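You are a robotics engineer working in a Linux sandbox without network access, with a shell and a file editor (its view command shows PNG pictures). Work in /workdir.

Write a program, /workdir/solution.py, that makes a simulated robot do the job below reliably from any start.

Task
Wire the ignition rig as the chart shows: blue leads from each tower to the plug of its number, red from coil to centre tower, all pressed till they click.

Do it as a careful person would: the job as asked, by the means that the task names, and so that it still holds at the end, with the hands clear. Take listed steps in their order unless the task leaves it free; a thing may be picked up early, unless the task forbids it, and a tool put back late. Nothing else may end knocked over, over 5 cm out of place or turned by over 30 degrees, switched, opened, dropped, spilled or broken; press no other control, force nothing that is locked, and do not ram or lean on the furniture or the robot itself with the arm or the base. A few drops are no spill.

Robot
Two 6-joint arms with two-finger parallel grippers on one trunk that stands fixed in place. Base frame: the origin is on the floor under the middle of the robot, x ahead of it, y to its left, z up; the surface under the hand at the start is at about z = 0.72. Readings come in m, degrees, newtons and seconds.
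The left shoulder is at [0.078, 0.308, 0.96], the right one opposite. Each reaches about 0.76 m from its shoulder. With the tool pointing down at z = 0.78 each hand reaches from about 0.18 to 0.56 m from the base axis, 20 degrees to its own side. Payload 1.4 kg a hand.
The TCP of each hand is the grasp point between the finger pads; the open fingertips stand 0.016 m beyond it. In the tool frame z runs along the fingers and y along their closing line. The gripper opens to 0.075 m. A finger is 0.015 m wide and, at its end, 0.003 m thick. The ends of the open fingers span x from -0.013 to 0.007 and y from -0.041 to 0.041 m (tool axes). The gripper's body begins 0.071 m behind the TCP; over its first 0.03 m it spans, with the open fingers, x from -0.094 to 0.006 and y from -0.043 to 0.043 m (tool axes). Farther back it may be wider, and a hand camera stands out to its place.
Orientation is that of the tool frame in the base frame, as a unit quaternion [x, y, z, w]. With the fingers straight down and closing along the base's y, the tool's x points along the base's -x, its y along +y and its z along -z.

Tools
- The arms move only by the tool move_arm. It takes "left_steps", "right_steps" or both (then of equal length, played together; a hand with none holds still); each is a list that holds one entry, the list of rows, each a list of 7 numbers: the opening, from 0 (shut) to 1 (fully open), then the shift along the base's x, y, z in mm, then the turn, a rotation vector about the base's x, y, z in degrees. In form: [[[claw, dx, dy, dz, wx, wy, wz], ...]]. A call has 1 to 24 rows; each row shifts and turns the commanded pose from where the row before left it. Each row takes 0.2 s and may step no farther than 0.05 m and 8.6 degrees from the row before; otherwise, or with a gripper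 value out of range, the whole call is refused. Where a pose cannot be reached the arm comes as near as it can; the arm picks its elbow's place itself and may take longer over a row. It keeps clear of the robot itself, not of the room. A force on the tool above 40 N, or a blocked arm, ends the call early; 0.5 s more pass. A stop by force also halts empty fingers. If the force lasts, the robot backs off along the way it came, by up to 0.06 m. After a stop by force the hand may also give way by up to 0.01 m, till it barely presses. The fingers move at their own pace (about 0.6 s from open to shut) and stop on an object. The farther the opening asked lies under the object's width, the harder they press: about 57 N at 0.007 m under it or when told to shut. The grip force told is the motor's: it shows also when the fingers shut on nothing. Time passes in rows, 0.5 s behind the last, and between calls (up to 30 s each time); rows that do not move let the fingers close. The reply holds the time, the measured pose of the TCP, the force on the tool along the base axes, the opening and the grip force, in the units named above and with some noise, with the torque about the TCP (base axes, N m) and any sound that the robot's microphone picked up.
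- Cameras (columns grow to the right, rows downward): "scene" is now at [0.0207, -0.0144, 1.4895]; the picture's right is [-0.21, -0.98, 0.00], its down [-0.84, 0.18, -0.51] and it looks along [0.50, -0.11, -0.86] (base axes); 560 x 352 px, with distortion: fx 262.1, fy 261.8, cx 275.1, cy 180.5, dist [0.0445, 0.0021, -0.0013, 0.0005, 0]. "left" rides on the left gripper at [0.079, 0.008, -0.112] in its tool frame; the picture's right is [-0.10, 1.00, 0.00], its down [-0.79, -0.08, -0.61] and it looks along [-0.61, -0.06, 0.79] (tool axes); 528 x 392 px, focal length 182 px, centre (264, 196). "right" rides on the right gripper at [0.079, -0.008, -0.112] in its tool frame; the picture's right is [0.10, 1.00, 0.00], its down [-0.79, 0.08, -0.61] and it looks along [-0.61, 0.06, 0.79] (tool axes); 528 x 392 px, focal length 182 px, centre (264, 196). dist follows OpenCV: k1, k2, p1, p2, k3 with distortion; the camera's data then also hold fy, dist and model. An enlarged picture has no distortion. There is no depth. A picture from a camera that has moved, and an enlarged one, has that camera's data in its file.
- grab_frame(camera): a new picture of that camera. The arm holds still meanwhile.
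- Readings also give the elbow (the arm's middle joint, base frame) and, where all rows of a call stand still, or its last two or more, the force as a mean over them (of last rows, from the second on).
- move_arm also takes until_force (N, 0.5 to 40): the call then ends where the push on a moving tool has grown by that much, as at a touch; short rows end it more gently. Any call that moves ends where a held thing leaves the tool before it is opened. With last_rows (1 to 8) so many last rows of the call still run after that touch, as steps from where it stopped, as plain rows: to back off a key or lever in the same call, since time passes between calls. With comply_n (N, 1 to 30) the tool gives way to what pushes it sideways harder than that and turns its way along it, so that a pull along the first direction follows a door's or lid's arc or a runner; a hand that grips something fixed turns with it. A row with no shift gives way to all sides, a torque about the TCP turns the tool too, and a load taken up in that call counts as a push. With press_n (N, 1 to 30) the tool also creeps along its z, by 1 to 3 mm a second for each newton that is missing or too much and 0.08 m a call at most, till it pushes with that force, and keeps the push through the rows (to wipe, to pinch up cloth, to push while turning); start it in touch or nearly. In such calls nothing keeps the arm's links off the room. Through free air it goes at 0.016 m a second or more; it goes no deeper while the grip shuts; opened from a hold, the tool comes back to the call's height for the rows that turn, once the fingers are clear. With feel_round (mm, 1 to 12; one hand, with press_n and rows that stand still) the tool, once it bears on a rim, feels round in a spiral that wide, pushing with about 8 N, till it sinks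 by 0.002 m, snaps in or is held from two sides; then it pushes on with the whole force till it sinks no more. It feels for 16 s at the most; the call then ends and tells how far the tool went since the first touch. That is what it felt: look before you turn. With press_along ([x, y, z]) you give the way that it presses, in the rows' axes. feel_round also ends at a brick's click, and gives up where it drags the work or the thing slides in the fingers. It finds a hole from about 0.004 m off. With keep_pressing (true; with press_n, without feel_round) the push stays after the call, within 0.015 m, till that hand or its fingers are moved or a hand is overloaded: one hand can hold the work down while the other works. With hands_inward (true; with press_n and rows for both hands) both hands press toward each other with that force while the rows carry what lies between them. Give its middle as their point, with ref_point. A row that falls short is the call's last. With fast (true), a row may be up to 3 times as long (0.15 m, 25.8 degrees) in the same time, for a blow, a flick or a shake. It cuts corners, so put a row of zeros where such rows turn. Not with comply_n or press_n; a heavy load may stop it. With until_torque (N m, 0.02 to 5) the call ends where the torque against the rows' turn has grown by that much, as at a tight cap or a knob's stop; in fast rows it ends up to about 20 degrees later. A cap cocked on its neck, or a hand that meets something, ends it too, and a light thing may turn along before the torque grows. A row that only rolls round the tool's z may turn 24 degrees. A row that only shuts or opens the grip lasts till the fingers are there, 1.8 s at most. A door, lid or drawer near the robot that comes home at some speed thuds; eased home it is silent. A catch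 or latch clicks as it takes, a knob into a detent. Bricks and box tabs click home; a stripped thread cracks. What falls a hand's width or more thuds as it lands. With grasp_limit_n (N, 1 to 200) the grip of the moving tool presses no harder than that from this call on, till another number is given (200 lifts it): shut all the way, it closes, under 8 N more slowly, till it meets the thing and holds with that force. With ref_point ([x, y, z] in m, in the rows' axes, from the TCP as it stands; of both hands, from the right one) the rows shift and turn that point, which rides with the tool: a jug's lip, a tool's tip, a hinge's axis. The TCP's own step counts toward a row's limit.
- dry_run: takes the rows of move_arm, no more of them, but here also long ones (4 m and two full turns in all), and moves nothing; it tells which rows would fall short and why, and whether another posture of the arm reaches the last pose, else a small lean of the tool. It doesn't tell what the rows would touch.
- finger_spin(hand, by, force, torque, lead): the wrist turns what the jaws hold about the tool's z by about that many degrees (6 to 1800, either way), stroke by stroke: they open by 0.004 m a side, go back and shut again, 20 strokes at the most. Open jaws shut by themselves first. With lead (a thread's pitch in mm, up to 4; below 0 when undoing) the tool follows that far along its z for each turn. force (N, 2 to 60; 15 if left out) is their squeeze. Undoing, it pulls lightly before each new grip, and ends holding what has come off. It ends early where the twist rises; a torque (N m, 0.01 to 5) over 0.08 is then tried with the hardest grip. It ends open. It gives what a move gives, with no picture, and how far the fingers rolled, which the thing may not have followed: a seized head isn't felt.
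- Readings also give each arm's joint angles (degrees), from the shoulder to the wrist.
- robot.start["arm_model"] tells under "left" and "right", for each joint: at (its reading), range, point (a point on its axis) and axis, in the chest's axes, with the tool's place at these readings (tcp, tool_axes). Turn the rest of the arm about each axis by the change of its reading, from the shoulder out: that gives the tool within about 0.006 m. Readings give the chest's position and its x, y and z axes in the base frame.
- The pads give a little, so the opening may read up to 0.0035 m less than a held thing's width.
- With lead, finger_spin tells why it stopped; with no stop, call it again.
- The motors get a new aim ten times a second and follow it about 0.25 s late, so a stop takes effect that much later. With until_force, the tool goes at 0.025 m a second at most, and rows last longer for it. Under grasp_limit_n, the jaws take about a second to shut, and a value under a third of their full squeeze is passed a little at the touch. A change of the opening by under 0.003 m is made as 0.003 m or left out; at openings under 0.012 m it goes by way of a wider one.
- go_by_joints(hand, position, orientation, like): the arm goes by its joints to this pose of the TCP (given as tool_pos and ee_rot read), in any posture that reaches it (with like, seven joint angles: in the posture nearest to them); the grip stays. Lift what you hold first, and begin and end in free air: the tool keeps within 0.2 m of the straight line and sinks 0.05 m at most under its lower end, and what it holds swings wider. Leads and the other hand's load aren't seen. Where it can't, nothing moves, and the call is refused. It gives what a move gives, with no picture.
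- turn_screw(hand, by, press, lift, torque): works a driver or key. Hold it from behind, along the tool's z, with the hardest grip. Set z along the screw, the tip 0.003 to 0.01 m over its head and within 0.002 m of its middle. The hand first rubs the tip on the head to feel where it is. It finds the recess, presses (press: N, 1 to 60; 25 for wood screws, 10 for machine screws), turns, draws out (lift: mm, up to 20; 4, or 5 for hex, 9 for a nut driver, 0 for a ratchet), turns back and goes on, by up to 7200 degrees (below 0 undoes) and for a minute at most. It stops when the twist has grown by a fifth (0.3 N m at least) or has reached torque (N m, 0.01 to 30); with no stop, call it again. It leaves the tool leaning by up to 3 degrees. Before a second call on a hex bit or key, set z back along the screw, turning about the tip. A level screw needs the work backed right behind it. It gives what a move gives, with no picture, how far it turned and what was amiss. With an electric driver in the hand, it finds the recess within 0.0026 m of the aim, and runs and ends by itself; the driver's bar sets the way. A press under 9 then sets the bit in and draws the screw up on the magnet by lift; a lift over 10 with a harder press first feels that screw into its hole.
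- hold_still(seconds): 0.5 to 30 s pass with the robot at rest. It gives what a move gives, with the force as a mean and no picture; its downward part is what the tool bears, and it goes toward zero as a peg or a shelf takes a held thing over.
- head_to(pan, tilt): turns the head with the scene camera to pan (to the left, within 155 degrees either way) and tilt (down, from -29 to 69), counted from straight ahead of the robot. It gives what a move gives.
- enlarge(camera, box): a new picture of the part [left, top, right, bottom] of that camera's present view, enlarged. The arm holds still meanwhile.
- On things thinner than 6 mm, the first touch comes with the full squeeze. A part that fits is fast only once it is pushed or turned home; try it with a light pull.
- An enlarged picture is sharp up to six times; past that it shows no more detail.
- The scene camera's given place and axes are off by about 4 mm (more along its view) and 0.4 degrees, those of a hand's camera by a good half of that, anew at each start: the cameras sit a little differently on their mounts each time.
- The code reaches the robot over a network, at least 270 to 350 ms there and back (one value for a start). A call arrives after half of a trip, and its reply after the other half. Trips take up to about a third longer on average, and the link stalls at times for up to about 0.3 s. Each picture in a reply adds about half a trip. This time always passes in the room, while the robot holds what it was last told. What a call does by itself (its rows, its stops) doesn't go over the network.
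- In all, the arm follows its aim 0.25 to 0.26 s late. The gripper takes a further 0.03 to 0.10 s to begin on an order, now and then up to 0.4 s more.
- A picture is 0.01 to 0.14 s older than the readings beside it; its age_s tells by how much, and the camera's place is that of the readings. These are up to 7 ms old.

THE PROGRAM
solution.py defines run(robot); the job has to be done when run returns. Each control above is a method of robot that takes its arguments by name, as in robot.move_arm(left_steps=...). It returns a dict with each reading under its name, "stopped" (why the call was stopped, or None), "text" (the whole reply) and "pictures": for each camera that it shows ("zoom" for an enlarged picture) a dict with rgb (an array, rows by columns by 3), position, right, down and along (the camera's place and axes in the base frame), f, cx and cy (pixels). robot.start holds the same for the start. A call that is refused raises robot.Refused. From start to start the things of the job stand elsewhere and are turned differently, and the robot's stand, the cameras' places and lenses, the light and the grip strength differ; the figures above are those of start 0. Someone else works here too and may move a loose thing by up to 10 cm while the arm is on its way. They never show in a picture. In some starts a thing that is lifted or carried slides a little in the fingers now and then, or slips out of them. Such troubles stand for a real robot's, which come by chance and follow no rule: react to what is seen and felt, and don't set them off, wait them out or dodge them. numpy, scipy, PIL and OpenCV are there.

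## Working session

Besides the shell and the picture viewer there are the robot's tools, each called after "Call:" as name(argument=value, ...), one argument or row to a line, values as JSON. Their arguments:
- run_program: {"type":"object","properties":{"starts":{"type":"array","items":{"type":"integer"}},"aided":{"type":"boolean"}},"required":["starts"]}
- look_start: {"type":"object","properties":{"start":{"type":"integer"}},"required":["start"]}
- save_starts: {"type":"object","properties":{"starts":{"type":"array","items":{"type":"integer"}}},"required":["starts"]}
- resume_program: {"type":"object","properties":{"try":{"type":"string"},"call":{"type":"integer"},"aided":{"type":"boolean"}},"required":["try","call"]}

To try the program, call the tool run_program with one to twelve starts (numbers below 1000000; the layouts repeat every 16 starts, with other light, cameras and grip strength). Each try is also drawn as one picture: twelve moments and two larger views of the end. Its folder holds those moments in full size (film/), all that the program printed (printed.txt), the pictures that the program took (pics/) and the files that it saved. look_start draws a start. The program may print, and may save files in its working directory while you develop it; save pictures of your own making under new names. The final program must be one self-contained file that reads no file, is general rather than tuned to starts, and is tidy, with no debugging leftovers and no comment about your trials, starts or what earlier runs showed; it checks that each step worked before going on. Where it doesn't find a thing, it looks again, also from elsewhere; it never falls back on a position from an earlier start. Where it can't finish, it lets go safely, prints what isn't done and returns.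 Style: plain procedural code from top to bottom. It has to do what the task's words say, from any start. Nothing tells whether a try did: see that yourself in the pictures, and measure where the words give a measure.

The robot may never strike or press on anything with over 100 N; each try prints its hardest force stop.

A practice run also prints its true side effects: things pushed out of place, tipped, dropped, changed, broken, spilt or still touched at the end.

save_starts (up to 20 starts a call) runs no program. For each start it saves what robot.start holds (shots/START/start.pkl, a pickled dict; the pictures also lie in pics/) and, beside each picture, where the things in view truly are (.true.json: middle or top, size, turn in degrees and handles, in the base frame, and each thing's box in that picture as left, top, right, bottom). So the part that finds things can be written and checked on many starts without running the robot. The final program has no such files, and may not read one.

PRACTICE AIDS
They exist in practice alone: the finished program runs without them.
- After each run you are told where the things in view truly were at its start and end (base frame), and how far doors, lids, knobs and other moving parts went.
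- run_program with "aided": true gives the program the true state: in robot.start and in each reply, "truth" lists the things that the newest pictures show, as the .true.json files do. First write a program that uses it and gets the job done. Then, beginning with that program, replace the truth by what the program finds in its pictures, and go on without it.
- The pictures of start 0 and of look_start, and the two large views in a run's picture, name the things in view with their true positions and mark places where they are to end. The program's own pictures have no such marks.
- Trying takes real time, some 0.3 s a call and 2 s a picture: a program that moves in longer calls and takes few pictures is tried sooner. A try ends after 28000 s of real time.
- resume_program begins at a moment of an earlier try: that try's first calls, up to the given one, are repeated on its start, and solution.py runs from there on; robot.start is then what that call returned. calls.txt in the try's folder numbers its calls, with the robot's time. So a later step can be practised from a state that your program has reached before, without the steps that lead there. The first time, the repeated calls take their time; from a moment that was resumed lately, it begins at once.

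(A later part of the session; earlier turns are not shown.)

```bash
cd /workdir && cat src/p8_air.py
```

```text
# ---------------------------------------------------------------- taking the boots of a hanging lead

TAKE_OPENING = 0.04
PINCH_OPENING = 0.03
STAND_OFF = 0.07
HANG = CABLE_LENGTH + 0.02


def hang_line(holder, q):
    """Top and bottom of the space in which a lead may hang from a hand."""
    top = forward(holder, q)[..., :3, 3]
    return top, top - HANG * UP


def hanging(holder):
    """The gaps that a lead hanging from a hand needs on a way."""
    def gaps(q):
        top, bottom = hang_line(holder, q[holder])
        return (np.minimum(bench_distance(bottom), trunk_distance(bottom)) - 0.04,
                sight_gap(top - 0.03 * UP, bottom, *body_balls(holder, q[holder])) - 0.075,
                sight_gap(top, bottom, *arm_balls(OTHER[holder], q[OTHER[holder]], FULL_OPENING)) - 0.09)
    return gaps


def well_inside(points):
    """The nearest places that are far enough from the table's edges and the chart for a lead to fall there."""
    return carry(rig_pose(), np.clip(to_rig(points), [0.0, -0.17, 0], [0.11, 0.25, 9]))


def off_table(points):
    return norm(points - well_inside(points))


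def hoist(hand):
    """Draw a held lead up until it hangs free. Gives False, and puts it back, where it is caught on something."""
    rest(OTHER[hand])
    mishaps, start = S.pops + S.stops, tool(hand)[:3, 3]
    care = {"until_force": min(20 + 6 * len(S.missed), 39)} if S.plugged or on_rig(start) else {}
    draw_to(hand, well_inside(np.r_[start[:2], 1.1]), 0.07, **care)
    if S.pops + S.stops == mishaps:
        return True
    S.missed.append(start)
    retrace()
    return False


def holding_cost(hand, T, q):
    """How poor a place and posture are for holding a lead up."""
    return 10 * off_table(T[:, :3, 3]) + 15 * np.maximum(0.2 - np.minimum(joint_room(hand, q), np.nan_to_num(q[:, 2]) - 0.35), 0)


def holding_places(hand, count, y, spread):
    """Random places between the arms at which to hold a lead up, some of them high, and what their height costs."""
    higher = 0.22 * S.random.random(count) ** 2.5
    places = [0.43, y, 1.24 if hand in S.held else 1.19] + S.random.normal(size=(count, 3)) * spread + np.outer(higher, UP)
    return places, 3 * higher


def holding_poses(hand, count):
    """Random poses in which a hand holds a lead up between the arms and leaves room for the other hand."""
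    s = SIDE[hand]
    yaw, pitch = s * S.random.uniform(-1.7, 0.2, count), S.random.uniform(-0.2, 1.0, count)
    R = turn(2, yaw) @ turn(1, np.pi / 2 + pitch) @ turn(2, S.random.uniform(-2.0, 2.0, count))
    places, cost = holding_places(hand, count, 0.03 * s, [0.05, 0.06, 0.02])
    T = pose(R, places)
    q = joints_for(hand, T)
    cost = cost + holding_cost(hand, T, q) + 12 * np.maximum((1.27 if hand in S.held else 1.2) - T[:, 2, 3], 0)
    if hand in S.held:  # a cable that leaves the tail upward may fall across the gripper
        cost = cost + 4 * np.maximum(-(T @ S.held[hand])[:, 2, 0] - 0.2, 0) + 2 * np.maximum(0.25 - pitch, 0)
    else:
        cost = cost + 3 * np.maximum(np.abs(R[:, 2, 0]) - 0.15, 0) + 0.5 * np.abs(yaw + 1.1 * s) + np.abs(pitch - 0.35)
    return T[cost < 3], q[cost < 3], cost[cost < 3]


def present(hand, lower_side=None):
    """Hold a lead up, with the given direction of the tool pointing down as far as it can, or else in any new way."""
    T, q, cost = holding_poses(hand, 6000)
    if lower_side is None:
        cost = cost + 1.5 * np.cos(norm(rotvec(T[:, :3, :3] @ tool(hand)[:3, :3].T))) + 0.5 * S.random.normal(size=6) @ q.T
    else:
        cost = cost + 2 * T[:, 2, :3] @ lower_side + 0.5 * np.abs(q[:, 4] - np.pi / 2)
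    return len(q) and travel({hand: q[cost.argmin()]}, 0.12, hanging(hand))


def views_of_lead(holder, middle):
    """Pictures of a hanging lead from the free hand's camera, at places far apart, and from the scene camera."""
    hand = OTHER[holder]
    S.claw[hand] = FULL_OPENING
    ends = middle + 0.13 * np.vstack([np.eye(3), -np.eye(3)])
    usual = viewing_poses(hand, middle, 0.34, 0.44, (-0.3, 0.5), 14000)
    options = np.vstack([usual, viewing_poses(hand, middle, 0.27, 0.44, (-0.5, 0.75), 25000)])
    room = sight_gap(middle + 0.05 * UP, middle - 0.15 * UP, *arm_balls(hand, options, FULL_OPENING))
    eyes = (forward(hand, options) @ mount(hand))[:, :3, 3]
    cost = (0.4 * (sight_gap(eyes, middle, *arm_balls(holder, joints(holder), 0.01)) < 0.03) + 0.12 * (np.arange(len(options)) >= len(usual))
            + 3 * np.maximum(0.34 - norm(eyes - middle), 0) + 4 * np.maximum(0.15 - room, 0) + 9 * (room < 0.11))
    sides = unit(eyes - middle)
    visited, views = [unit(camera_now("scene")[:3, 3] - middle)], []
    for _ in range(6 * bool(len(options))):
        novelty = np.min([norm(sides - side) for side in visited], 0).clip(max=0.8)
        k = (novelty - 0.1 * norm(options - joints(hand)) - cost - 9 * (novelty < 0.2)).argmax()
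        if len(views) == 3 or novelty[k] < 0.2 or room[k] < 0.11:
            break
        visited.append(sides[k])
        if travel({hand: options[k]}, extra=hanging(holder)):
            views.append(look(hand, ends, 0.04))
    return views[::-1] + [look("scene", ends, 0.04)]


def own_length(views, colour, line, known):
    """How much of a line at least two pictures show as cable, apart from points that are known already."""
    seen = sum((sample(colours(view)[colour], project(view, line)) > 0.3)
               & (norm(project(view, line)[:, None] - project(view, known)).min(1) > 0.008 * view.scale) for view in views)
    return STEP * np.sum(seen >= 2)


def attached(lines, points):
    """Those of the lines that touch the points or, by way of each other, hang on them."""
    joined = []
    for _ in range(3):
        known = cKDTree(np.vstack([points] + joined))
        joined = [line for line in lines if len(line) and known.query(line)[0].min() < 0.03]
    return joined


def scan_lead(holder, colour, middle):
    """Look at the lead that hangs about a place. Gives its free boots, points all over it, and whether other leads hang on it."""
    top = tool(holder)[:3, 3]
    held = tool(holder) @ S.held[holder] if holder in S.held else None
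    views = views_of_lead(holder, middle)
    keep('air', views, holder, colour)
    if len(views) < 3:
        return [], top[None], False

    def around(points):
        near = (norm(points[..., :2] - top[:2]) < 0.22) & (points[..., 2] < top[2] + 0.12) & (points[..., 2] > 0.87)
        near[near] = bench_distance(points[near]) > 0.025
        return near

    def free(points):
        return around(points) & (True if held is None else norm(points - carry(held, PIN_MIDDLE)) > 0.025)

    boots = [boot for boot in find_boots(views, colour, free) if held is None or norm(boot.pose[:3, 3] - held[:3, 3]) > 0.035]
    lines = [boot.line[around(boot.line)] for boot in boots]
    lines += attached([line[around(line)] for line in trace_cables(views, colour, around)], np.vstack([top] + lines))
    lengths = [own_length(views, colour, line, np.vstack([top] + lines[:k])) for k, line in enumerate(lines)]
    lines = [line for k, line in enumerate(lines) if k < len(boots) or lengths[k] > 0.4 * STEP * len(line)]
    other_colour = "red" if colour == "blue" else "blue"
    tangled = (len(boots) > (2 if held is None else 1) or sum(sorted(lengths)[-2:]) > 1.5 * CABLE_LENGTH
               or any(len(boot.line) > 16 for boot in find_boots(views, other_colour, free)))
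    if held is not None:
        tangled |= any(norm(boot.line - carry(held, TAIL_END)).min() + norm(np.diff(boot.line[::5], axis=0)).sum() > CABLE_LENGTH + 0.08
                       for boot in boots)
    say('scan', [(round(b.share, 2), 6 * len(b.line) - 6) for b in boots], [int(1000 * l) for l in lengths if l], 'tangled' * int(tangled))
    pins = [carry(boot.pose, np.outer([-0.3, 0.3, 1], PIN_TIP)) for boot in boots]
    return [boot.pose for boot in boots], np.vstack([top] + lines + pins), tangled


def lead_gap(hand, q, points):
    """Gap between an arm with its fingers ready and points of a lead, for each of several cases."""
    centres, radii = arm_balls(hand, q, TAKE_OPENING)
    square = dot(centres, centres)[:, :, None] + dot(points, points)[:, None] - 2 * centres @ np.swapaxes(points, 1, 2)
    return (np.sqrt(np.maximum(square, 0)) - radii[:, None]).min((1, 2))


def hanging_twist(B):
    """The heading at which a cable would end up that leaves a boot's tail and bends straight down."""
    tail = -B[..., :3, 0]
    axis = np.cross(tail, -UP)
    pin = (rotation(unit(axis) * np.arccos(-tail[..., 2:].clip(-1, 1))) @ B[..., :3, 2:3])[..., 0]
    return np.arctan2(pin[..., 1], pin[..., 0])


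def holder_moves(holder):
    """Ways to move the holding hand: joint angles, how the lead would move, the cost, and whether that is a guess."""
    T, count = tool(holder), 4000
    yaws = S.random.uniform(-2.2, 2.2, count)
    places, cost = holding_places(holder, count, 0.0, [0.06, 0.09, 0.03])
    level = pose(turn(2, yaws) @ T[:3, :3], places)
    q = joints_for(holder, level)
    cost = cost + holding_cost(holder, level, q) + 0.1 * np.abs(yaws)
    usable = np.flatnonzero(cost < 3)[:550]
    tilted, tilted_q, tilted_cost = (part[:400] for part in holding_poses(holder, count))
    moves = tilted @ inverse(T)
    if holder in S.held:
        twist = hanging_twist(tilted @ S.held[holder]) - hanging_twist(T @ S.held[holder])
        root = carry(S.held[holder], [-0.07, 0, 0])
        moves = pose(turn(2, twist), carry(tilted, root)) @ pose(np.eye(3), -carry(T, root))
    return (np.vstack([q[usable], tilted_q]), np.vstack([level[usable] @ inverse(T), moves]),
            np.r_[cost[usable], 0.5 * tilted_cost + 1.6 + 1.5 * (1 - moves[:, 2, 2])],
            np.arange(len(usable) + len(moves)) >= len(usable))


def snag_costs(takes, points):
    """For each pose of the tool, how much of a lead lies where the fingers pass as they come in and shut."""
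    x, y, z = np.moveaxis(carry(inverse(takes), points), -1, 0)
    within = np.minimum(0.021 - z, np.minimum(0.011 - x, x + 0.012 + 0.65 * (0.016 - z)))
    aside = 7 * np.clip((np.abs(y) - 0.005) / 0.008, 0, 1)
    threaded = 12 * np.clip(-(z + 0.004) / 0.008, 0, 1) * np.clip((x + 0.022) / 0.02, 0, 1)
    return (np.clip(within / 0.006, 0, 1) * np.maximum(aside, threaded) * (np.abs(y) < TAKE_OPENING / 2 + 0.015)).max(1)


def cheapest(cost, count, jitter):
    """Indices of so many of the low costs, picked a little at random."""
    return np.unravel_index(np.argsort(cost + S.random.uniform(0, jitter, cost.shape), None)[:count], cost.shape)


def choose_take(holder, boots, points, grip_cost, guess_cost):
    """The cheapest way for the free hand to get one of the boots, with a move of the holding hand."""
    hand = OTHER[holder]
    q, moves, move_cost, guessed = holder_moves(holder)
    move_cost, best = move_cost + guess_cost * guessed, SimpleNamespace(cost=np.inf, guessed=False)
    for B in boots:
        takes = moves[:, None] @ B @ GRIPS
        near, far = joints_for(hand, takes), joints_for(hand, backed(takes, STAND_OFF))
        room = np.minimum(np.minimum(joint_room(hand, near), joint_room(hand, far) + 0.08), np.nan_to_num(near[..., 2]) - 0.4)
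        behind = -carry(inverse(B @ GRIPS), points.mean(0))[:, 2]
        cost = (move_cost[:, None] + grip_cost + snag_costs(B @ GRIPS, points)
                + 30 * np.maximum(0.3 - room, 0) ** 2 + 99 * (room < 0.1)
                + 25 * np.maximum((0.97 if holder in S.held else 1.11) - takes[..., 2, 3], 0) + 10 * off_table(takes[..., :3, 3])
                + (20 * np.maximum(behind - 0.02, 0) + 3 * np.maximum(takes[..., 2, 2] - 0.3, 0)) * (holder not in S.held))
        m, g = cheapest(cost, 1200, 3.0)
        cost, others = cost[m, g], carry(moves[m], points[norm(points - carry(B, GRIP_POINT)) > 0.035])
        for postures in np.nan_to_num([near[m, g], far[m, g]]):
            gap = np.minimum(arms_gap(hand, postures, TAKE_OPENING, q[m], 0.01), room_gaps(hand, postures, TAKE_OPENING).min(1))
            cost = cost + 60 * np.maximum(0.04 - gap, 0) + 99 * (gap < 0.018) + 100 * np.maximum(0.018 - lead_gap(hand, postures, others), 0)
        k = cost.argmin()
        if cost[k] < best.cost:
            best = SimpleNamespace(cost=cost[k], boot=B, index=g[k], guessed=guessed[m[k]],
                                   goals={holder: q[m[k]], hand: far[m[k], g[k]]})
    return best


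def refit_boot(views, colour, start, spread, trust):
    """Fit a boot from a start and, if little of its outline is found, from starts rolled about its pin and its tail."""
    found, shares, _ = fit_boot(views, colour, start, spread, trust)
    if shares[0] < 0.7:
        for twist in ([0, 0, 0.6], [0, 0, -0.6], [0.35, 0, 0], [-0.35, 0, 0]):
            other, other_shares, _ = fit_boot(views, colour, found @ pose(rotation(twist), np.zeros(3)), spread, trust)
            if other_shares.sum() > shares.sum() + 0.08:
                found, shares = other, other_shares
    return found, shares


def follow_boot(hand, colour, B, doubt):
    """Look at a hanging boot that should be near the pose B until it is found at rest. Gives its pose or None."""
    still = False
    for _ in range(5):
        views = boot_views(hand, B, 0.012 + 2 * doubt)
        spread = np.r_[[doubt] * 3, [0.06 + 10 * doubt] * 3]
        tries = S.random.normal(size=(4000, 6)) * spread
        start = likely_boots(views, colour, B @ pose(rotation(tries[:, 3:]), tries[:, :3]), 1)[0] if doubt > 0.004 else B
        found, shares = refit_boot(views, colour, start, np.minimum(spread, [0.003] * 3 + [0.15] * 3), 1.5 * spread)
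        keep('hand', views, found); d = inverse(B) @ found
        say('   follow', shares.round(2), (d[:3, 3] * 1000).round(1), np.degrees(rotvec(d[:3, :3])).round())
        if shares.max() > 0.4 and shares[0] > 0.2:
            moved = norm(carry(found, GRIP_POINT) - carry(B, GRIP_POINT))
            if moved < 0.002 or (still and moved < 0.004):
                return found
            B, doubt, still = found, np.clip(moved / 2, 0.003, 0.008), True
        else:
            doubt = min(1.5 * doubt, 0.015)
    return None


def holds_boot(hand):
    return 0.0072 < opening(hand) < 0.0135


def holds_firmly(hand):
    """Whether the fingers have a boot's tail, and not just its thin end, about which it would pivot."""
    return holds_boot(hand) and opening(hand) > 0.009


def measure_grip(hand, colour, doubt):
    """Find anew how the boot sits in the fingers. Gives whether the pictures showed it there."""
    views = boot_views(hand, tool(hand) @ S.held[hand], 0.012)
    spread = np.array([doubt, doubt, doubt, 0.2, 0.12, 0.08])
    found, shares, _ = fit_boot(views, colour, tool(hand) @ S.held[hand], spread, spread, GRIP_POINT)
    keep('hand', views, found); d = inverse(tool(hand) @ S.held[hand]) @ found
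    say('   grip', hand, shares.round(2), ((carry(d, GRIP_POINT) - GRIP_POINT) * 1000).round(1), np.degrees(rotvec(d[:3, :3])).round())
    if shares[0] > 0.35:
        S.held[hand] = inverse(tool(hand)) @ found
    return shares[0] > 0.35


def let_go(hand, width, distance=0.05):
    """Open the fingers and draw them back."""
    S.held.pop(hand, None)
    set_grip(hand, width)
    T = tool(hand)
    for way in (backed(T, distance), shifted(backed(T, distance / 2), distance / 2 * UP), backed(T, distance / 2)):
        if joint_room(hand, joints_for(hand, way)) > 0:
            return not glide({hand: way}, 0.08)
    return False


def close_in(hand, colour, B, grip, doubt):
    """Bring the fingers round a boot in the air, looking again on the way, and shut them. Gives the boot's pose or None."""
    for distance in (0.03, 0.0):
        B = follow_boot(hand, colour, B, doubt)
        if B is None or glide({hand: backed(B @ grip, distance)}, 0.06):
            return None
        settle(hand, backed(B @ grip, distance), tolerance=0.002 if distance else 0.001)
        doubt = 0.003
    set_grip(hand, 0.0)
    say('closed', opening(hand))
    return B


def shifted_grip(hand, grip):
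    """The grip moved along the tail, away from the barrel or the cable that the fingers have shut on."""
    return shifted(grip, [-0.003, 0, 0]) if opening(hand) > 0.01 else backed(shifted(grip, [0.002, 0, 0]), -0.002)


def shut_on_tail(hand, colour, B, grip):
    """Open the fingers that stand round a boot's tail and shut them on it, up to three times. Gives the boot's pose."""
    for _ in range(3):
        set_grip(hand, PINCH_OPENING)
        found = follow_boot(hand, colour, B, 0.004)
        B = B if found is None else found
        say('   tail', found is not None, ((B @ grip - tool(hand))[:3, 3] * 1000).round(1))
        glide({hand: B @ grip}, 0.04)
        settle(hand, B @ grip)
        set_grip(hand, 0.0)
        say('closed', opening(hand))
        if holds_firmly(hand):
            break
        grip = shifted_grip(hand, grip)
    return B


def confirm_grip(hand, colour, B, doubt):
    """Note a boot as held. Gives whether the opening and the pictures bear that out."""
    S.held[hand] = inverse(tool(hand)) @ B
    return holds_boot(hand) and measure_grip(hand, colour, doubt)


def hand_over(giver):
    """Bring the cable down in front of the hand that has its boot, so that it cannot fall across that hand, and let go of it."""
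    taker, now, count = OTHER[giver], joints(giver), 1000
    T = tool(taker)
    span = max(norm(tool(giver)[:3, 3] - T[:3, 3]), 0.07)
    places = T[:3, 3] + min(span, 0.1) * unit(T[:3, 2] + S.random.normal(0, 0.6, (count, 3)))
    q = reach_for(giver, now + S.random.normal(0, 0.3, (count, 6)) * [0, 0, 0, 1, 1, 1], places)
    top, bottom = hang_line(giver, q)
    gap = np.minimum(arms_gap(giver, q, TAKE_OPENING, joints(taker), 0.01), room_gaps(giver, q, TAKE_OPENING).min(1))
    cost = (25 * np.maximum(0.14 - sight_gap(top, bottom, *body_balls(taker, joints(taker))), 0) + 15 * np.maximum(top[:, 2] - T[2, 3], 0)
            + 25 * np.maximum(0.08 - sight_gap(top - 0.03 * UP, bottom, *body_balls(giver, q)), 0) + 0.7 * norm(q - now) + 100 * norm(top - places)
            + 100 * np.maximum(0.035 - gap, 0) + 20 * np.maximum(0.12 - np.minimum(joint_room(giver, q), q[:, 2] - 0.35), 0) + 10 * off_table(top))
    before = tool(giver)[:3, 3]
    ok = travel({giver: q[cost.argmin()]}, 0.08, lambda q: [3 * (span + 0.003 - norm(forward(giver, q[giver])[:, :3, 3] - T[:3, 3]))], 0.01)
    say('hand over', ok, 'cost %.1f' % cost.min(), carry(inverse(T), before).round(2), carry(inverse(T), tool(giver)[:3, 3]).round(2), (tool(giver) - T)[2, 3].round(2))
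    rest_of_lead = carry(inverse(T), tool(giver)[:3, 3] - 0.05 * UP)
    let_go(giver, TAKE_OPENING, STAND_OFF)
    for most_lack in (0.005, 0.02):
        away = travel({giver: S.rest[giver]}, extra=hanging(taker), most_lack=most_lack)
        if present(taker, unit(unit(rest_of_lead) - S.held[taker][:3, 0])) and away:
            break


def lies_in_the_way(names, held_lead):
    """Whether a loose cable lies between two sockets, where a lead would trap it. Its places are noted."""
    course = np.linspace(*map(socket_place, names), 12) - 0.02 * UP
    view = look("scene", course, 0.09)
    loose = []
    for colour in COLOURS:
        places, doubtful = unexplained_cable(view, colour, np.vstack([S.strands, held_lead]))
        loose.append(places[~doubtful | (cKDTree(S.seen_before).query(places)[0] > 0.018)])
    pixels = project(view, np.vstack(loose))
    apart = norm(pixels[:, None] - project(view, course)) / view.scale
    near = apart.min(1) < 0.04
    length = STEP * len(np.unique(np.floor(pixels[near] / view.scale / STEP), axis=0))
    keep('way', view, pixels, near); say('in the way', round(length, 3))
    S.in_the_way = course[apart.argmin(1)[near & (length > 0.09)]]
    return length > 0.09


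def take_boot(holder, plan):
    """Get the free hand a boot of the lead that hangs from the holder. Gives what went wrong, or None."""
    hand = OTHER[holder]
    grip_cost, missed, drop = grip_costs(plan, hand), 0.0, 0.19 if holder in S.held else 0.08
    for attempt in range(8):
        if not (holds_boot(holder) if holder in S.held else holds_cable(holder)):
            return "lost"
        root = carry(tool(holder) @ S.held[holder], [-0.07, 0, 0]) if holder in S.held else tool(holder)[:3, 3]
        boots, points, tangled = scan_lead(holder, plan.colour, root - drop * UP)
        if tangled:
            boots, points, tangled = scan_lead(holder, plan.colour, (points.min(0) + points.max(0)) / 2)
        drop = np.clip(0.72 * (points[0, 2] - points[:, 2].min()), 0.16 if holder in S.held else 0.07, 0.22)
        if tangled:
            S.tangles += 1
            return "tangled"
        if plan.clearings < 2 and len(open_jobs()) > 1 and lies_in_the_way(plan.names, points):
            plan.clearings += 1
            return "in the way"
        take = choose_take(holder, boots, points, grip_cost + missed, 0.7 * attempt)
        say('take cost %.1f' % take.cost, *([take.guessed, np.degrees([LEANS[take.index], TILTS[take.index]]).round()] if take.cost < 99 else []))
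        if take.cost > 4.5 + 1.5 * take.guessed + (0.9 + 0.4 * take.guessed) * attempt + 2 * plan.given_up:
            present(holder)
            continue
        if take.guessed:
            travel({holder: take.goals[holder]}, 0.12, hanging(holder))
            continue
        B, carried = inverse(tool(holder)) @ take.boot, carry(inverse(tool(holder)), points)
        S.claw[hand] = TAKE_OPENING
        if not travel(take.goals, 0.12, lambda q: [lead_gap(hand, q[hand], carry(forward(holder, q[holder]), carried)) - 0.04]):
            continue
        wait(1.5)
        B = close_in(hand, plan.colour, tool(holder) @ B, GRIPS[take.index], 0.008)
        if B is not None and opening(hand) > 0.004 and not holds_firmly(hand):
            B = shut_on_tail(hand, plan.colour, B, shifted_grip(hand, GRIPS[take.index]))
        if B is not None and confirm_grip(hand, plan.colour, B, 0.002):
            say('plan cost %.1f' % heading_costs(plan).min())
            if holder not in S.held:
                hand_over(holder)
            return None
        missed = missed + 1.2 * np.exp(-((LEANS - LEANS[take.index]) / 0.35) ** 2)
        let_go(hand, TAKE_OPENING, STAND_OFF)
        retrace()
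    plan.given_up += 1
    return "no grip"


def over_cables(hand, q):
    """Gap between an arm and the space over the rig that plugged cables may fill."""
    centres, radii = arm_balls(hand, q, TAKE_OPENING)
    x, y, z = np.moveaxis(to_rig(centres), -1, 0)
    return (box_distance(np.abs(x - 0.01) - 0.15, np.abs(y) - 0.15, z - (0.89 if S.plugged else 0.0)) - radii).min(-1)


def lay_down(hand):
    """Lay the hanging lead out on the table beside the rig, where the fewest cables are, and let go of it."""
    rest(OTHER[hand])
    count = 8000
    way, right = rig_pose()[:3, 0], S.random.random(count) < 0.4
    y = np.where(right, S.random.uniform(-0.22, -0.195, count), S.random.uniform(0.215, 0.255, count))
    middle = carry(rig_pose(), np.c_[S.random.normal(0.06, 0.012, count), y, TABLE_Z + S.random.uniform(0.04, 0.08, count)])
    T = frame(S.random.normal(0, 0.45, (count, 3)) - UP, S.random.normal(size=(count, 3)), middle - 0.08 * way)
    high = shifted(T, 0.28 * UP + 0.16 * way)
    q, above = joints_for(hand, T), joints_for(hand, high)
    room = np.minimum(np.minimum(joint_room(hand, q), joint_room(hand, above)), np.nan_to_num(q[:, 2]) - 0.35)
    index = np.flatnonzero(room > 0.05)[:900]
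    q, above, way_back = q[index], above[index], None
    if len(index):
        gap = np.min([room_gaps(hand, q, TAKE_OPENING).min(1), strand_gap(hand, q, TAKE_OPENING), over_cables(hand, q) + 0.01], 0)
        apart = to_rig(np.vstack([S.loose, S.strands]))[:, :2] - to_rig(middle[index])[:, None, :2]
        crowd = np.exp(-dot(apart / [0.15, 0.05], apart / [0.15, 0.05])).sum(1)
        cost = (0.3 * norm(above - joints(hand)) + 150 * np.maximum(0.03 - gap, 0) + 2 * crowd / (crowd.max() + 10) + 1.5 * right[index]
                + 10 * middle[index, 2])
        for k, most_lack in zip(np.argsort(cost)[::5], (0.006, 0.008, 0.012, 0.02)):
            say('lay down', hand, to_rig(middle[index[k]]).round(2), crowd[k].round(), crowd.max().round(), gap[k].round(3))
            draw_to(hand, np.r_[high[index[k], :2, 3], tool(hand)[2, 3]], 0.1)
            if travel({hand: above[k]}, 0.1, lambda q: ()) and travel({hand: q[k]}, 0.07, lambda q: (), most_lack):
                way_back = above[k]
                break
    let_go(hand, TAKE_OPENING)
    if way_back is not None:
        travel({hand: way_back}, 0.1, lambda q: ())
    rest(hand)
```

```bash
cd /workdir && cat src/p9_seat.py src/p9_swing.py
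```

```text
# ---------------------------------------------------------------- pressing the boots in

PIN_LENGTH = PIN_TIP[2] - BARREL_BASE
HOVER = 0.022
PUSHES = (6, 11, 15, 19, 22, 25, 28, 31, 34, 36)  # newtons


def winding(T, toward):
    """By what angle a cable from the fingers toward a point misses the hand's body and the boot that they hold."""
    way = unit(((toward - T[..., :3, 3])[..., None, :] @ T[..., :3, :3])[..., 0, :])
    angles = np.radians(np.arange(50, 226, 12))
    return np.arccos((way[..., :1] * np.sin(angles) + way[..., 2:] * np.cos(angles)).max(-1).clip(-1, 1))


def cable_gaps(tools, boots):
    """What the cable between two boots has to spare: in its length, and in keeping off the tools that hold them."""
    ends = [carry(B, TAIL_END - [0.03, 0, 0]) for B in boots]
    gaps = [CABLE_LENGTH - 0.1 - norm(ends[0] - ends[1])]
    for T, end in zip(tools, ends[::-1]):
        gaps.append(0.04 * (winding(T, end) - 0.7))
        gaps.append(0.5 * (sight_gap(*ends, carry(T, HAND_BALLS[:, :3]), HAND_BALLS[:, 3]) - 0.015 - 0.3 * gaps[0]))
    return gaps


def carrying(plan):
    """The gaps that the held boots and their cable need on a way."""
    def gaps(q):
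        tools = [forward(hand, q[hand]) for hand in S.held]
        boots = [T @ held for T, held in zip(tools, S.held.values())]
        return ([bench_distance(carry(B, PIN_TIP)) - 0.025 for B in boots]
                + cable_gaps(tools, boots + [S.plugged[name] for name in plan.names if name in S.plugged]))
    return gaps


def strained():
    """Whether the cable pulls hard on the hands that hold its boots."""
    forces = [np.array(S.last[hand + "_force"]) for hand in S.held]
    return norm(forces[0] - forces[1]) > 30 and norm(forces).min() > 12 if len(forces) == 2 else any(norm(force) > 26 for force in forces)


def over_socket(hand, name, angle, height):
    """The tool's pose that has the pin's tip at a height over a socket."""
    return shifted(seated(name, angle), (PIN_LENGTH + height) * UP) @ inverse(S.held[hand])


def waiting_posture(hand, own, busy):
    """Where a hand can wait with its boot while the other works at the pose busy: cost and joint angles."""
    other, count = OTHER[hand], 6000
    shifts = S.random.normal(size=(count, 3)) * [0.08, 0.08, 0.05] + [0, 0.05 * SIDE[hand], 0.07]
    turns = S.random.normal(0, 0.45, (count, 3))
    T = pose(rotation(turns) @ own[:3, :3], own[:3, 3] + shifts)
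    q, low = joints_for(hand, T), shifted(busy, -HOVER * UP)
    spare, *clear = cable_gaps([T, low], [T @ S.held[hand], low @ S.held[other]])
    cost = (2 * norm(shifts) + 0.4 * norm(turns) + 60 * np.maximum(0.025 - spare, 0) + 12 * np.maximum(spare - 0.05, 0)
            + 60 * np.maximum(0.012 - np.array(clear), 0).sum(0)
            + 20 * np.maximum(0.12 - np.minimum(joint_room(hand, q), np.nan_to_num(q[:, 2]) - 0.35), 0)
            + 60 * np.maximum(0.05 - bench_distance(carry(T @ S.held[hand], PIN_TIP)), 0))
    index = np.argsort(cost)[:900]
    index = index[cost[index] < 20]
    if not len(index):
        return np.inf, np.full(6, np.nan)
    q, cost = q[index], cost[index]
    gaps = [room_gaps(hand, q, 0.01).min(1), strand_gap(hand, q, 0.01) + 0.015]
    for way in (busy, shifted(busy, -(HOVER + PIN_LENGTH) * UP), backed(shifted(busy, -HOVER * UP), 0.04)):
        posture = joints_for(other, way)
        if not np.isnan(posture).any():
            gaps.append(arms_gap(hand, q, 0.01, posture, RELEASE_OPENING))
    gap = np.min(gaps, 0)
    cost = cost + 80 * np.maximum(0.04 - gap, 0) + 99 * (gap < 0.01)
    return cost.min(), q[cost.argmin()]


def bear(hand, point, aim, upright, forces):
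    """Aim the soft joints so that a point of the tool exerts the forces, one to a row. Gives the new aim."""
    q = joints_for(hand, pose(upright, carry(read_pose(hand), point) - upright @ point))
    goals = forward(hand, q + np.asarray(forces) @ yielding(hand, q, point).T)
    if np.isnan(goals).any():
        return aim
    rows = 1 + int(norm(rotvec(goals[0, :3, :3] @ aim[:3, :3].T)) / 0.05)
    stopped = play({hand: list(between(aim, goals[0], np.arange(1, rows + 1) / rows)) + list(goals[1:])}, aim)
    return read_pose(hand) if stopped else goals[-1]


def pushing(force, rocking=0.0):
    """The forces of a push straight down; a sideways force that goes round once frees a pin that sticks."""
    return np.vstack([np.zeros(3), rocking * heading(np.linspace(0, 2 * np.pi, 7 if rocking else 0)), np.zeros((2, 3))]) - force * UP


def push_to_click(hand, point, aim, forces, limit):
    """Push harder step by step, till the click or till the force read passes the limit, and ease off. Gives whether it came."""
    clicks, start, upright = S.clicks, carry(read_pose(hand), point), read_pose(hand)[:3, :3]
    for force in forces:
        aim = bear(hand, point, aim, upright, pushing(force, 2.0 * (force > 12)))
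        gone = carry(read_pose(hand), point) - start
        say('   push', force, (gone * 1000).round(1), F(hand).round())
        if S.clicks > clicks or S.last["stopped"] or norm(S.last[hand + "_force"]) > limit or norm(gone[:2]) > 0.006 + 0.0004 * force:
            break
    bear(hand, point, aim, upright, pushing(0))
    return S.clicks > clicks


def pull_out(hand, name):
    """Draw the held boot up and clear of a socket, pulling harder while it sticks. Gives whether it came."""
    aim, tip, force = read_pose(hand), carry(S.held[hand], PIN_TIP), 0
    upright, height, stops = aim[:3, :3], (carry(tool(hand), tip) - socket_place(name))[2], 0
    for _ in range(20):
        before, pops = height, S.pops
        aim = bear(hand, tip, aim, upright, pushing(-force))
        height = (carry(tool(hand), tip) - socket_place(name))[2]
        say('   pull', force, round(1000 * height, 1), F(hand).round(), opening(hand))
        stops += bool(S.last["stopped"])
        if height > 0.0008 * force - 0.003 or not holds_boot(hand) or stops == 2:
            break
        force = 5 if S.pops > pops or height > before + 0.012 else min(force + 4, 38)
    bear(hand, tip, aim, upright, pushing(0))
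    return holds_boot(hand) and height > -0.003 and not glide({hand: shifted(tool(hand), 0.03 * UP)}, 0.05)


def inched(hand, point, shifts):
    """Poses (as read) that shift a point of the tool by shoulder and elbow alone, as the soft wrist sticks in small moves."""
    now = read_pose(hand)
    q = np.tile(np.nan_to_num(joints_for(hand, now)), (len(shifts), 1))
    return forward(hand, reach_for(hand, q, carry(now, point) + shifts, point))


def inch(hand, point, shift):
    return play({hand: inched(hand, point, np.outer(eased(1 + int(norm(shift) / 0.005)), shift))})


def pin_view(hand, hole):
    return look(hand, np.vstack([hole, carry(tool(hand) @ S.held[hand], np.array([PIN_TIP, TAIL_END, BOOT_TOP]))]), 0.017)


def sight_pin(hand, colour, hole, reach):
    """Find the held boot's pin anew, and a socket's hole in the same picture. Gives the hole, or None."""
    view = pin_view(hand, hole)
    shift, share = centre_pin(view, colour, tool(hand) @ S.held[hand])
    B = shifted(tool(hand) @ S.held[hand], shift * (share > 0.55))
    S.held[hand] = inverse(tool(hand)) @ B
    found, score = find_hole(view, hole, reach, [B])
    keep('pin', view, B, found)
    say('   pin', ((carry(B, PIN_TIP) - found) * 1000).round(1), 'read', ((carry(B, PIN_TIP) - hole) * 1000).round(1), round(score, 2), round(share, 2))
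    return found if score > 0.3 else None


def pin_miss(view, B, hole):
    """By how much a pin that has been set down missed the hole, or None where its tip has gone in behind the near rim."""
    found, score = find_hole(view, hole, 0.007, [B])
    tip, centre = carry(B, PIN_TIP), found if score > 0.3 else hole
    sight = unit(tip - view.T[:3, 3])
    miss, ahead = tip - centre - sight * (tip - centre)[2] / sight[2], unit(sight * [1, 1, 0])
    beyond, aside = -dot(miss, ahead), norm(np.cross(miss, ahead))
    rim = centre - 0.0041 * ahead + np.outer([-0.0006, 0, 0.0006], np.cross(UP, ahead))
    on_rim = sample(colours(view)["yellow"], project(view, rim)).mean() > 0.5
    hidden = sample(colours(view)["yellow"], project(view, tip + 0.0007 * unit(B[:3, 2] - sight * dot(sight, B[:3, 2])))) < 0.5
    lined_up = beyond > (0.002 if hidden else 0.003) and aside < 0.002
    sunk = (tip - hole)[2] < -0.0075 and hidden and (lined_up or (score < 0.3 and aside < 0.004))
    keep('pin', view, B, found)
    say('   land u %.1f v %.1f z %.1f' % (1000 * dot(miss, ahead), 1000 * np.cross(ahead, miss)[2], 1000 * (tip - centre)[2]), round(score, 2), 'brass %.1f' % (not hidden), ((tip - hole) * 1000).round(1), 'rim' * int(on_rim), 'cover %.0f' % (100 * cable_over(view, hole, [B])))
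    return None if norm((tip - hole)[:2]) < 0.0065 and (sunk or (lined_up and not on_rim)) else miss


def enter(hand, name, plan):
    """Steer the held pin over a socket and set it down, till it goes in. Gives the hole's place and the arm's aim, or None."""
    hole, seen, landings = socket_place(name), False, 0
    bias = 0.001 * unit((camera_now(hand)[:3, 3] - hole) * [1, 1, 0])
    for step in range(20):
        found = sight_pin(hand, plan.colour, hole, 0.006 if seen else 0.012)
        if found is not None:
            hole, seen = found, True
        if landings == 6 or (step >= 2 and not seen) or not holds_boot(hand):
            plan.barred += not seen
            break
        tip = carry(S.held[hand], PIN_TIP)
        way = hole + bias - carry(tool(hand), tip)
        if seen and way[2] > -0.012 and norm(way[:2]) < 0.0035:
            path = inched(hand, tip, np.vstack([way * [1, 1, 0.3], way * [1, 1, 0.7], way, way - 0.003 * UP]))
            if play({hand: path}):
                break
            upright = path[-1][:3, :3]
            aim = bear(hand, tip, path[-1], upright, np.vstack([np.outer([-2, -4], UP), pushing(min(7 + 1.5 * landings, 11), 1.5)]))
            view, B = pin_view(hand, hole), tool(hand) @ S.held[hand]
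            miss, covered = pin_miss(view, B, hole), cable_over(view, hole, [B]) > 0.035 * 1.5 ** plan.covered
            if miss is None and not covered:
                return hole, aim
            bear(hand, tip, aim, upright, pushing(0))
            if covered:
                say('COVERED')
                plan.covered += 1
                plan.barred += 1
                break
            bias, landings = bias - 0.45 * miss / max(norm(miss) / 0.0045, 1), landings + 1
            way = np.maximum(hole - carry(tool(hand), tip), 0) * UP + 0.002 * UP
        if inch(hand, tip, way + 0.007 * UP):
            break
    return None


def shut_empty(hand):
    """Shut the fingers on nothing, drawing farther back as long as they catch something. They stay open otherwise."""
    for _ in range(2):
        if opening(hand) > 0.002:
            set_grip(hand, 0.0)
        if opening(hand) < 0.002:
            return True
        say('   caught', opening(hand))
        let_go(hand, TAKE_OPENING, 0.03)
    return False


def pressing_pose(hand, name, B):
    """The best way to set a corner of the shut fingertips on a boot's top: its cost, the tool's pose and the corner."""
    leans, tilts = (a.ravel() for a in np.meshgrid(np.radians([-30, -15, 0, 15, 30]), np.radians([12, 20, 30])))
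    R = seated(name, HEADINGS)[:, None, :3, :3] @ turn(0, leans) @ turn(1, -tilts)
    corners = np.broadcast_to(np.c_[0 * leans + 0.004, 0.0025 * np.sign(leans), 0 * leans + 0.016], R.shape[:-1])
    T = pose(R, carry(B, BOOT_TOP) - dot(R, corners[..., None, :]))
    q = np.nan_to_num(joints_for(hand, T))
    gap = arms_gap(hand, q, 0.0, joints(OTHER[hand]), opening(OTHER[hand]))
    cost = (pressing_costs(hand, T, corners, 0.0) + 5 * leans ** 2 + 0.5 * norm(q - joints(hand)) + 80 * np.maximum(0.035 - gap, 0)
            + S.random.uniform(0, 0.3, gap.shape))
    return cost.min(), T.reshape(-1, 4, 4)[cost.argmin()], corners.reshape(-1, 3)[cost.argmin()]


def press_home(hand, name, colour, B):
    """Press a boot that stands in its socket home with the shut fingertips.

    Gives whether it clicked, or None where the boot is not there.
    """
    cost, T, corner = pressing_pose(hand, name, B)
    say('press', name, round(cost, 1))
    shut_empty(hand)
    if cost > 50 or not travel({hand: joints_for(hand, shifted(T, 0.035 * UP))}, 0.1) or not shut_empty(hand):
        return False
    glide({hand: shifted(T, 0.015 * UP)}, 0.05)
    clicked = False
    for step in range(8):
        views = boot_views(hand, B, 0.016)
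        spread = np.array([0.002 if step else 0.004] * 2 + [0.002, 0.06, 0.06, 0.15])
        found, shares, _ = fit_boot(views, colour, B, spread, spread)
        keep('hand', views, found)
        if shares.max() < 0.25 and max(find_hole(view, socket_place(name), 0.007)[1] for view in views) > 0.45:
            say('   top gone', shares.round(2))
            clicked = None
            break
        if shares[0] > 0.17:
            sight = found[:3, 3] - views[0].T[:3, 3]
            B = shifted(found, sight * (B[2, 3] - found[2, 3]) / sight[2])
        way = carry(B, BOOT_TOP) - carry(tool(hand), corner)
        say('   top', shares.round(2), (-way * 1000).round(1))
        if way[2] > -0.009 and norm(way[:2]) < 0.002 + 0.0004 * step:
            path = inched(hand, corner, np.outer(eased(4), way - 0.004 * UP))
            clicked = not play({hand: path}) and push_to_click(hand, corner, path[-1], PUSHES, 37)
            break
        if inch(hand, corner, way + max(-way[2] - 0.008, 0.005) * UP):
            break
    glide({hand: shifted(T, 0.035 * UP)}, 0.06)
    return clicked


def insert(hand, name, angle, plan):
    """Put the held boot's pin into a socket and press till it clicks. Gives whether the boot is left there."""
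    for _ in range(2):
        T, clicks = over_socket(hand, name, angle, HOVER), S.clicks
        if glide({hand: T}, 0.05) or not holds_boot(hand) or strained():
            return False
        settle(hand, T, carry(S.held[hand], PIN_TIP), 0.005, 2)
        say('   hover', np.degrees(rotvec(tool(hand)[:3, :3] @ T[:3, :3].T)).round(1), F(hand).round(), 'q3 %.0f' % np.degrees(joints(hand)[2]))
        hole, aim = enter(hand, name, plan) or (None, None)
        say('ENTER', aim is not None)
        if aim is not None:
            tip = carry(S.held[hand], PIN_TIP)
            can_press = pressing_pose(hand, name, seated(name, angle))[0] < 50
            clicked = push_to_click(hand, tip, aim, PUSHES[1:5 if can_press else None], 28 if can_press else 36) or S.clicks > clicks
            offset = carry(tool(hand), tip) - hole
            say('   eased', clicked, (offset * 1000).round(1), F(hand).round())
            if clicked or (offset[2] < -0.0065 and norm(offset[:2]) < 0.0075):
                let_go(hand, RELEASE_OPENING, 0.06)
                B = shifted(seated(name, angle), max(PIN_LENGTH + offset[2], 0.003) * UP)
                for _ in range(3):
                    if clicked is False:
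                        clicked = press_home(hand, name, plan.colour, B)
                if clicked is False and not draw_out([hand], name, shifted(seated(name, angle), 0.003 * UP)):
                    S.unclicked.append(name)
                    return True
                return bool(clicked)
        if not pull_out(hand, name) or not measure_grip(hand, plan.colour, 0.0012) or aim is None:
            break
    return False


def approach(plan, best):
    """Bring one held boot over its socket; the other hand, if it holds one too, waits nearby. Gives the hand and whether it got there."""
    hover = {hand: over_socket(hand, best.sockets[hand], best.angles[hand], HOVER) for hand in S.held}
    first = {hand: 0.4 * hand_costs(plan, hand)[0, best.index[0], way] for hand, way in zip(SIDE, best.index[1:])}
    for hand in best.anew:
        hover[hand] = shifted(seated(best.sockets[hand], best.angles[hand]), 0.07 * UP) @ GRIPS[grip_costs(plan, hand).argmin()]
    stops = S.stops
    for most_lack in (0.005, 0.007, 0.012, 0.02) if len(S.held) == 2 else (0.02,):
        hand, goals = next(iter(S.held)), {}
        if len(S.held) == 2:
            waits = {hand: waiting_posture(hand, hover[hand], hover[OTHER[hand]]) for hand in SIDE}
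            hand = max(SIDE, key=lambda hand: (hand not in best.anew, waits[hand][0] + first[hand]))
            goals[OTHER[hand]] = waits[OTHER[hand]][1]
            first[hand] -= 2
            say('waits', {h: round(w[0], 1) for h, w in waits.items()})
        goals[hand] = joints_for(hand, shifted(hover[hand], 0.015 * UP))
        arrived = travel(goals, 0.12, carrying(plan), most_lack)
        if arrived or S.stops > stops:
            break
    return hand, arrived


def seat_boot(plan):
    """Press in one of the held boots, or let go of one where both are held too awkwardly."""
    best = best_seating(plan)
    share, angles = best.sockets, best.angles
    if len(best.anew) == 2:
        say('both anew')
        let_go(S.random.choice(best.anew), TAKE_OPENING, STAND_OFF)
        return
    hand, arrived = approach(plan, best)
    name, covered = share[hand], plan.covered
    say('seat', hand, name, {h: np.degrees(t).round() for h, t in angles.items()}, 'cost %.1f' % best.cost, np.degrees(rotvec(S.held[hand][:3, :3].T)).round())
    if arrived and not strained() and holds_boot(hand) and measure_grip(hand, plan.colour, 0.0012):
        cost = heading_costs(plan)
        if cost[best.index] > cost.min() + 2 or hand in best_seating(plan).anew:
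            return
        if insert(hand, name, angles[hand], plan):
            S.plugged[name], plan.regrips, plan.covered, plan.barred = seated(name, angles[hand]), 0, 0, 0
            rest(hand)
            return
    say('seat failed', arrived, strained(), [F(h).round() for h in S.held])
    apart = off_heading(angles[hand])
    plan.failed[name] += 1 + 4 * (apart < 0.9) if plan.covered > covered else 3 + 5 * (apart < 0.4)
    if hand not in S.held:
        rest(hand)
    elif strained() and (not retrace() or strained()):
        let_go(hand, TAKE_OPENING, STAND_OFF)


# ---------------------------------------------------------------- changing an awkward grip
# The free hand pinches the boot's pin and turns the boot about its tail between the other hand's opened fingers.

PINCHES = np.array([pose(turn(2, around) @ turn(1, -np.pi / 2 - along) @ turn(2, flip), [0, 0, 0.0235]) @ pose(np.eye(3), [0.002, 0, -0.01])
                    for around in np.radians(np.arange(-75, 76, 25)) for along in np.radians([-15, 10, 35, 60]) for flip in (0, np.pi)])


def turning_grip(hand, new, fraction):
    """The grip some way from the present one to a new one, a little deeper and farther from the barrel."""
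    old = S.held[hand][:3, :3].T
    R = rotation(np.asarray(fraction)[..., None] * rotvec(new[..., :3, :3] @ old.T)) @ old
    return pose(R, GRIP_POINT - [0.0035, 0, 0]) @ pose(np.eye(3), 0.007 * UP) @ inverse(PAD)


def posture_costs(hand, T):
    """Joint angles for the tool's poses, and what it costs that they are near their ends."""
    q = joints_for(hand, T)
    room = np.minimum(joint_room(hand, q), np.nan_to_num(q[..., 2]) - 0.35)
    return np.nan_to_num(q), 30 * np.maximum(0.25 - room, 0) ** 2 + 99 * (room < 0.07)


def meeting_costs(hand, T, pinching, cable):
    """How near the arms come to their end stops, each other, the bench and a cable, and how they hide the boot between them."""
    poses, q, cost, gaps = {hand: T, OTHER[hand]: pinching}, {}, 0, []
    for arm in SIDE:
        q[arm], awkward = posture_costs(arm, poses[arm])
        body = body_balls(arm, q[arm])
        gaps += [room_gaps(arm, q[arm], PINCH_OPENING).min(1) - 0.01, strand_gap(arm, q[arm], PINCH_OPENING), sight_gap(*cable, *body)]
        sight = sight_gap((poses[OTHER[arm]] @ mount(OTHER[arm]))[:, :3, 3], T[:, :3, 3], *body)
        cost = cost + awkward + 100 * np.clip(0.015 - sight, 0, 0.02)
    gap = np.min(gaps + [arms_gap("left", q["left"], PINCH_OPENING, q["right"], PINCH_OPENING, 0.009)], 0)
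    return cost + 200 * np.maximum(0.018 - gap, 0) + 99 * (gap < 0.006)


def turning_places(hand, anchor):
    """Random poses of a hand that leave the cable of its boot nearly straight, the two ends of that cable, and the costs."""
    count = 20000
    if anchor is None:
        near, cost = holding_places(hand, count, 0.0, [0.05, 0.07, 0.02])
        far, cost = near - 0.2 * UP, cost + 10 * off_table(near) + 12 * np.maximum(1.22 - near[:, 2], 0)
    else:
        far, span = np.tile(carry(anchor, TAIL_END - [0.03, 0, 0]), (count, 1)), S.random.uniform(0.14, 0.195, (count, 1))
        near = far + span * unit(UP + S.random.normal(0, 0.6, (count, 3)))
        cost = 20 * (0.195 - span[:, 0]) + 30 * np.maximum(0.93 - near[:, 2], 0)
    axis = unit(unit(near - far) + S.random.normal(0, 0.7, (count, 3)))
    B = frame(np.cross(axis, S.random.normal(size=(count, 3))), axis, near) @ pose(np.eye(3), [0.03, 0, 0] - TAIL_END)
    T = B @ inverse(S.held[hand])
    q, awkward = posture_costs(hand, T)
    cost = cost + awkward + 1.5 * (1 - dot(axis, unit(near - far))) + 0.2 * norm(q - joints(hand))
    index = np.argsort(cost + S.random.uniform(0, 1.5, count))[:1500]
    return T[index], np.array([near[index], far[index]]), cost[index]


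def choose_turn(hand, anchor, grip_cost):
    """The cheapest way to change a grip: its cost, where the hand holds the boot, the pinch and the new grip."""
    helper, pinches = OTHER[hand], S.held[hand] @ PINCHES
    T, cable, cost = turning_places(hand, anchor)
    cost = cost[:, None] + 0.5 * posture_costs(helper, backed(T[:, None] @ pinches, STAND_OFF))[1]
    t, p = cheapest(cost + posture_costs(helper, T[:, None] @ pinches)[1], 3000, 4.0)
    cost, start = cost[t, p], meeting_costs(hand, T[t], T[t] @ pinches[p], cable[:, t])
    k, = cheapest(cost + start, 400, 2.0)
    T, cable, p, cost = T[t[k]], cable[:, t[k]], p[k], cost[k]
    start = np.maximum(start[k], meeting_costs(hand, T, backed(T @ pinches[p], STAND_OFF), cable))
    grip_cost = grip_cost + 0.3 * norm(rotvec(GRIPS[:, :3, :3] @ S.held[hand][:3, :3]))
    awkward = posture_costs(helper, T[:, None] @ inverse(GRIPS) @ PINCHES[p, None])[1]
    k, g = cheapest((cost + start)[:, None] + grip_cost + awkward, 1200, 4.0)
    on_the_way = [meeting_costs(hand, T[k], T[k] @ inverse(turning_grip(hand, GRIPS[g], fraction)) @ PINCHES[p[k]], cable[:, k])
                  for fraction in (0.25, 0.5, 0.75, 1.0)]
    cost = cost[k] + grip_cost[g] + np.max([start[k]] + on_the_way, 0)
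    i = cost.argmin()
    return SimpleNamespace(cost=cost[i], pose=T[k[i]], pinch=PINCHES[p[k[i]]], index=g[i], cable=cable[:, k[i]])


def regrip(hand, plan, anchor):
    """Change a hand's grip on its boot with the help of the free hand; anchor is the lead's other boot if that is plugged."""
    helper, turning = OTHER[hand], choose_turn(hand, anchor, grip_costs(plan, hand, 2 * REGRIP_COST))
    say('regrip', hand, anchor is not None, 'cost %.1f' % turning.cost, np.degrees(rotvec(S.held[hand][:3, :3].T)).round(), np.degrees([LEANS[turning.index], TILTS[turning.index]]).round(), turning.pinch[:3, 2].round(1))
    needs = hanging(hand) if anchor is None else carrying(plan)
    if turning.cost > 50 or not travel({hand: joints_for(hand, turning.pose)}, 0.12, needs) or strained():
        return
    S.claw[helper], B = PINCH_OPENING, tool(hand) @ S.held[hand]
    if not travel({helper: joints_for(helper, backed(B @ turning.pinch, STAND_OFF))}, 0.15,
                  lambda q: [sight_gap(*turning.cable, *arm_balls(helper, q[helper], PINCH_OPENING)) - 0.06]):
        return
    B = close_in(helper, plan.colour, B, turning.pinch, 0.004)
    for _ in range(2):
        if B is not None and opening(helper) > 0.008:  # the fingertips have met the barrel
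            set_grip(helper, PINCH_OPENING)
            glide({helper: shifted(backed(tool(helper), 0.002), 0.002 * B[:3, 2])}, 0.04)
            set_grip(helper, 0.0)
            say('closed', opening(helper))
    if B is not None and 0.003 < opening(helper) < 0.008:
        pinch, grips = inverse(B) @ tool(helper), turning_grip(hand, GRIPS[turning.index], np.r_[0, eased(22)])
        path = as_read(helper, joints_for(helper, B @ inverse(S.held.pop(hand)) @ inverse(grips) @ pinch))
        set_grip(hand, PINCH_OPENING)
        stopped = play({helper: path[np.cumsum(np.isnan(path).any((1, 2))) == 0]}) if not np.isnan(path[0]).any() else "out of reach"
        say('   turned', stopped, opening(helper), F(helper).round())
        B = tool(helper) @ inverse(pinch)
        grip = GRIPS[norm(rotvec(inverse(B @ GRIPS)[:, :3, :3] @ tool(hand)[:3, :3])).argmin()]
        B = shut_on_tail(hand, plan.colour, B, grip) if opening(helper) > 0.003 else None
        if B is not None and not holds_boot(hand):
            let_go(hand, TAKE_OPENING, 0.04)
            B = close_in(hand, plan.colour, tool(helper) @ inverse(pinch), grip, 0.005)
        if B is None or not holds_boot(hand):
            let_go(hand, TAKE_OPENING, STAND_OFF)
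            rest(hand)
            put_down(helper, anchor)
            return
        S.held[hand] = inverse(tool(hand)) @ B
    let_go(helper, PINCH_OPENING, STAND_OFF)
    travel({helper: S.rest[helper]}, extra=lambda q: [sight_gap(*turning.cable, *arm_balls(helper, q[helper], PINCH_OPENING)) - 0.06])
    measure_grip(hand, plan.colour, 0.003)
    say('regripped', np.degrees(rotvec(S.held[hand][:3, :3].T)).round(), opening(hand))


def put_down(hand, anchor):
    """Let go of a lead that is plugged at its other end, or else lay it on the table."""
    if anchor is None:
        lay_down(hand)
    else:
        let_go(hand, TAKE_OPENING, STAND_OFF)
        rest(hand)
```

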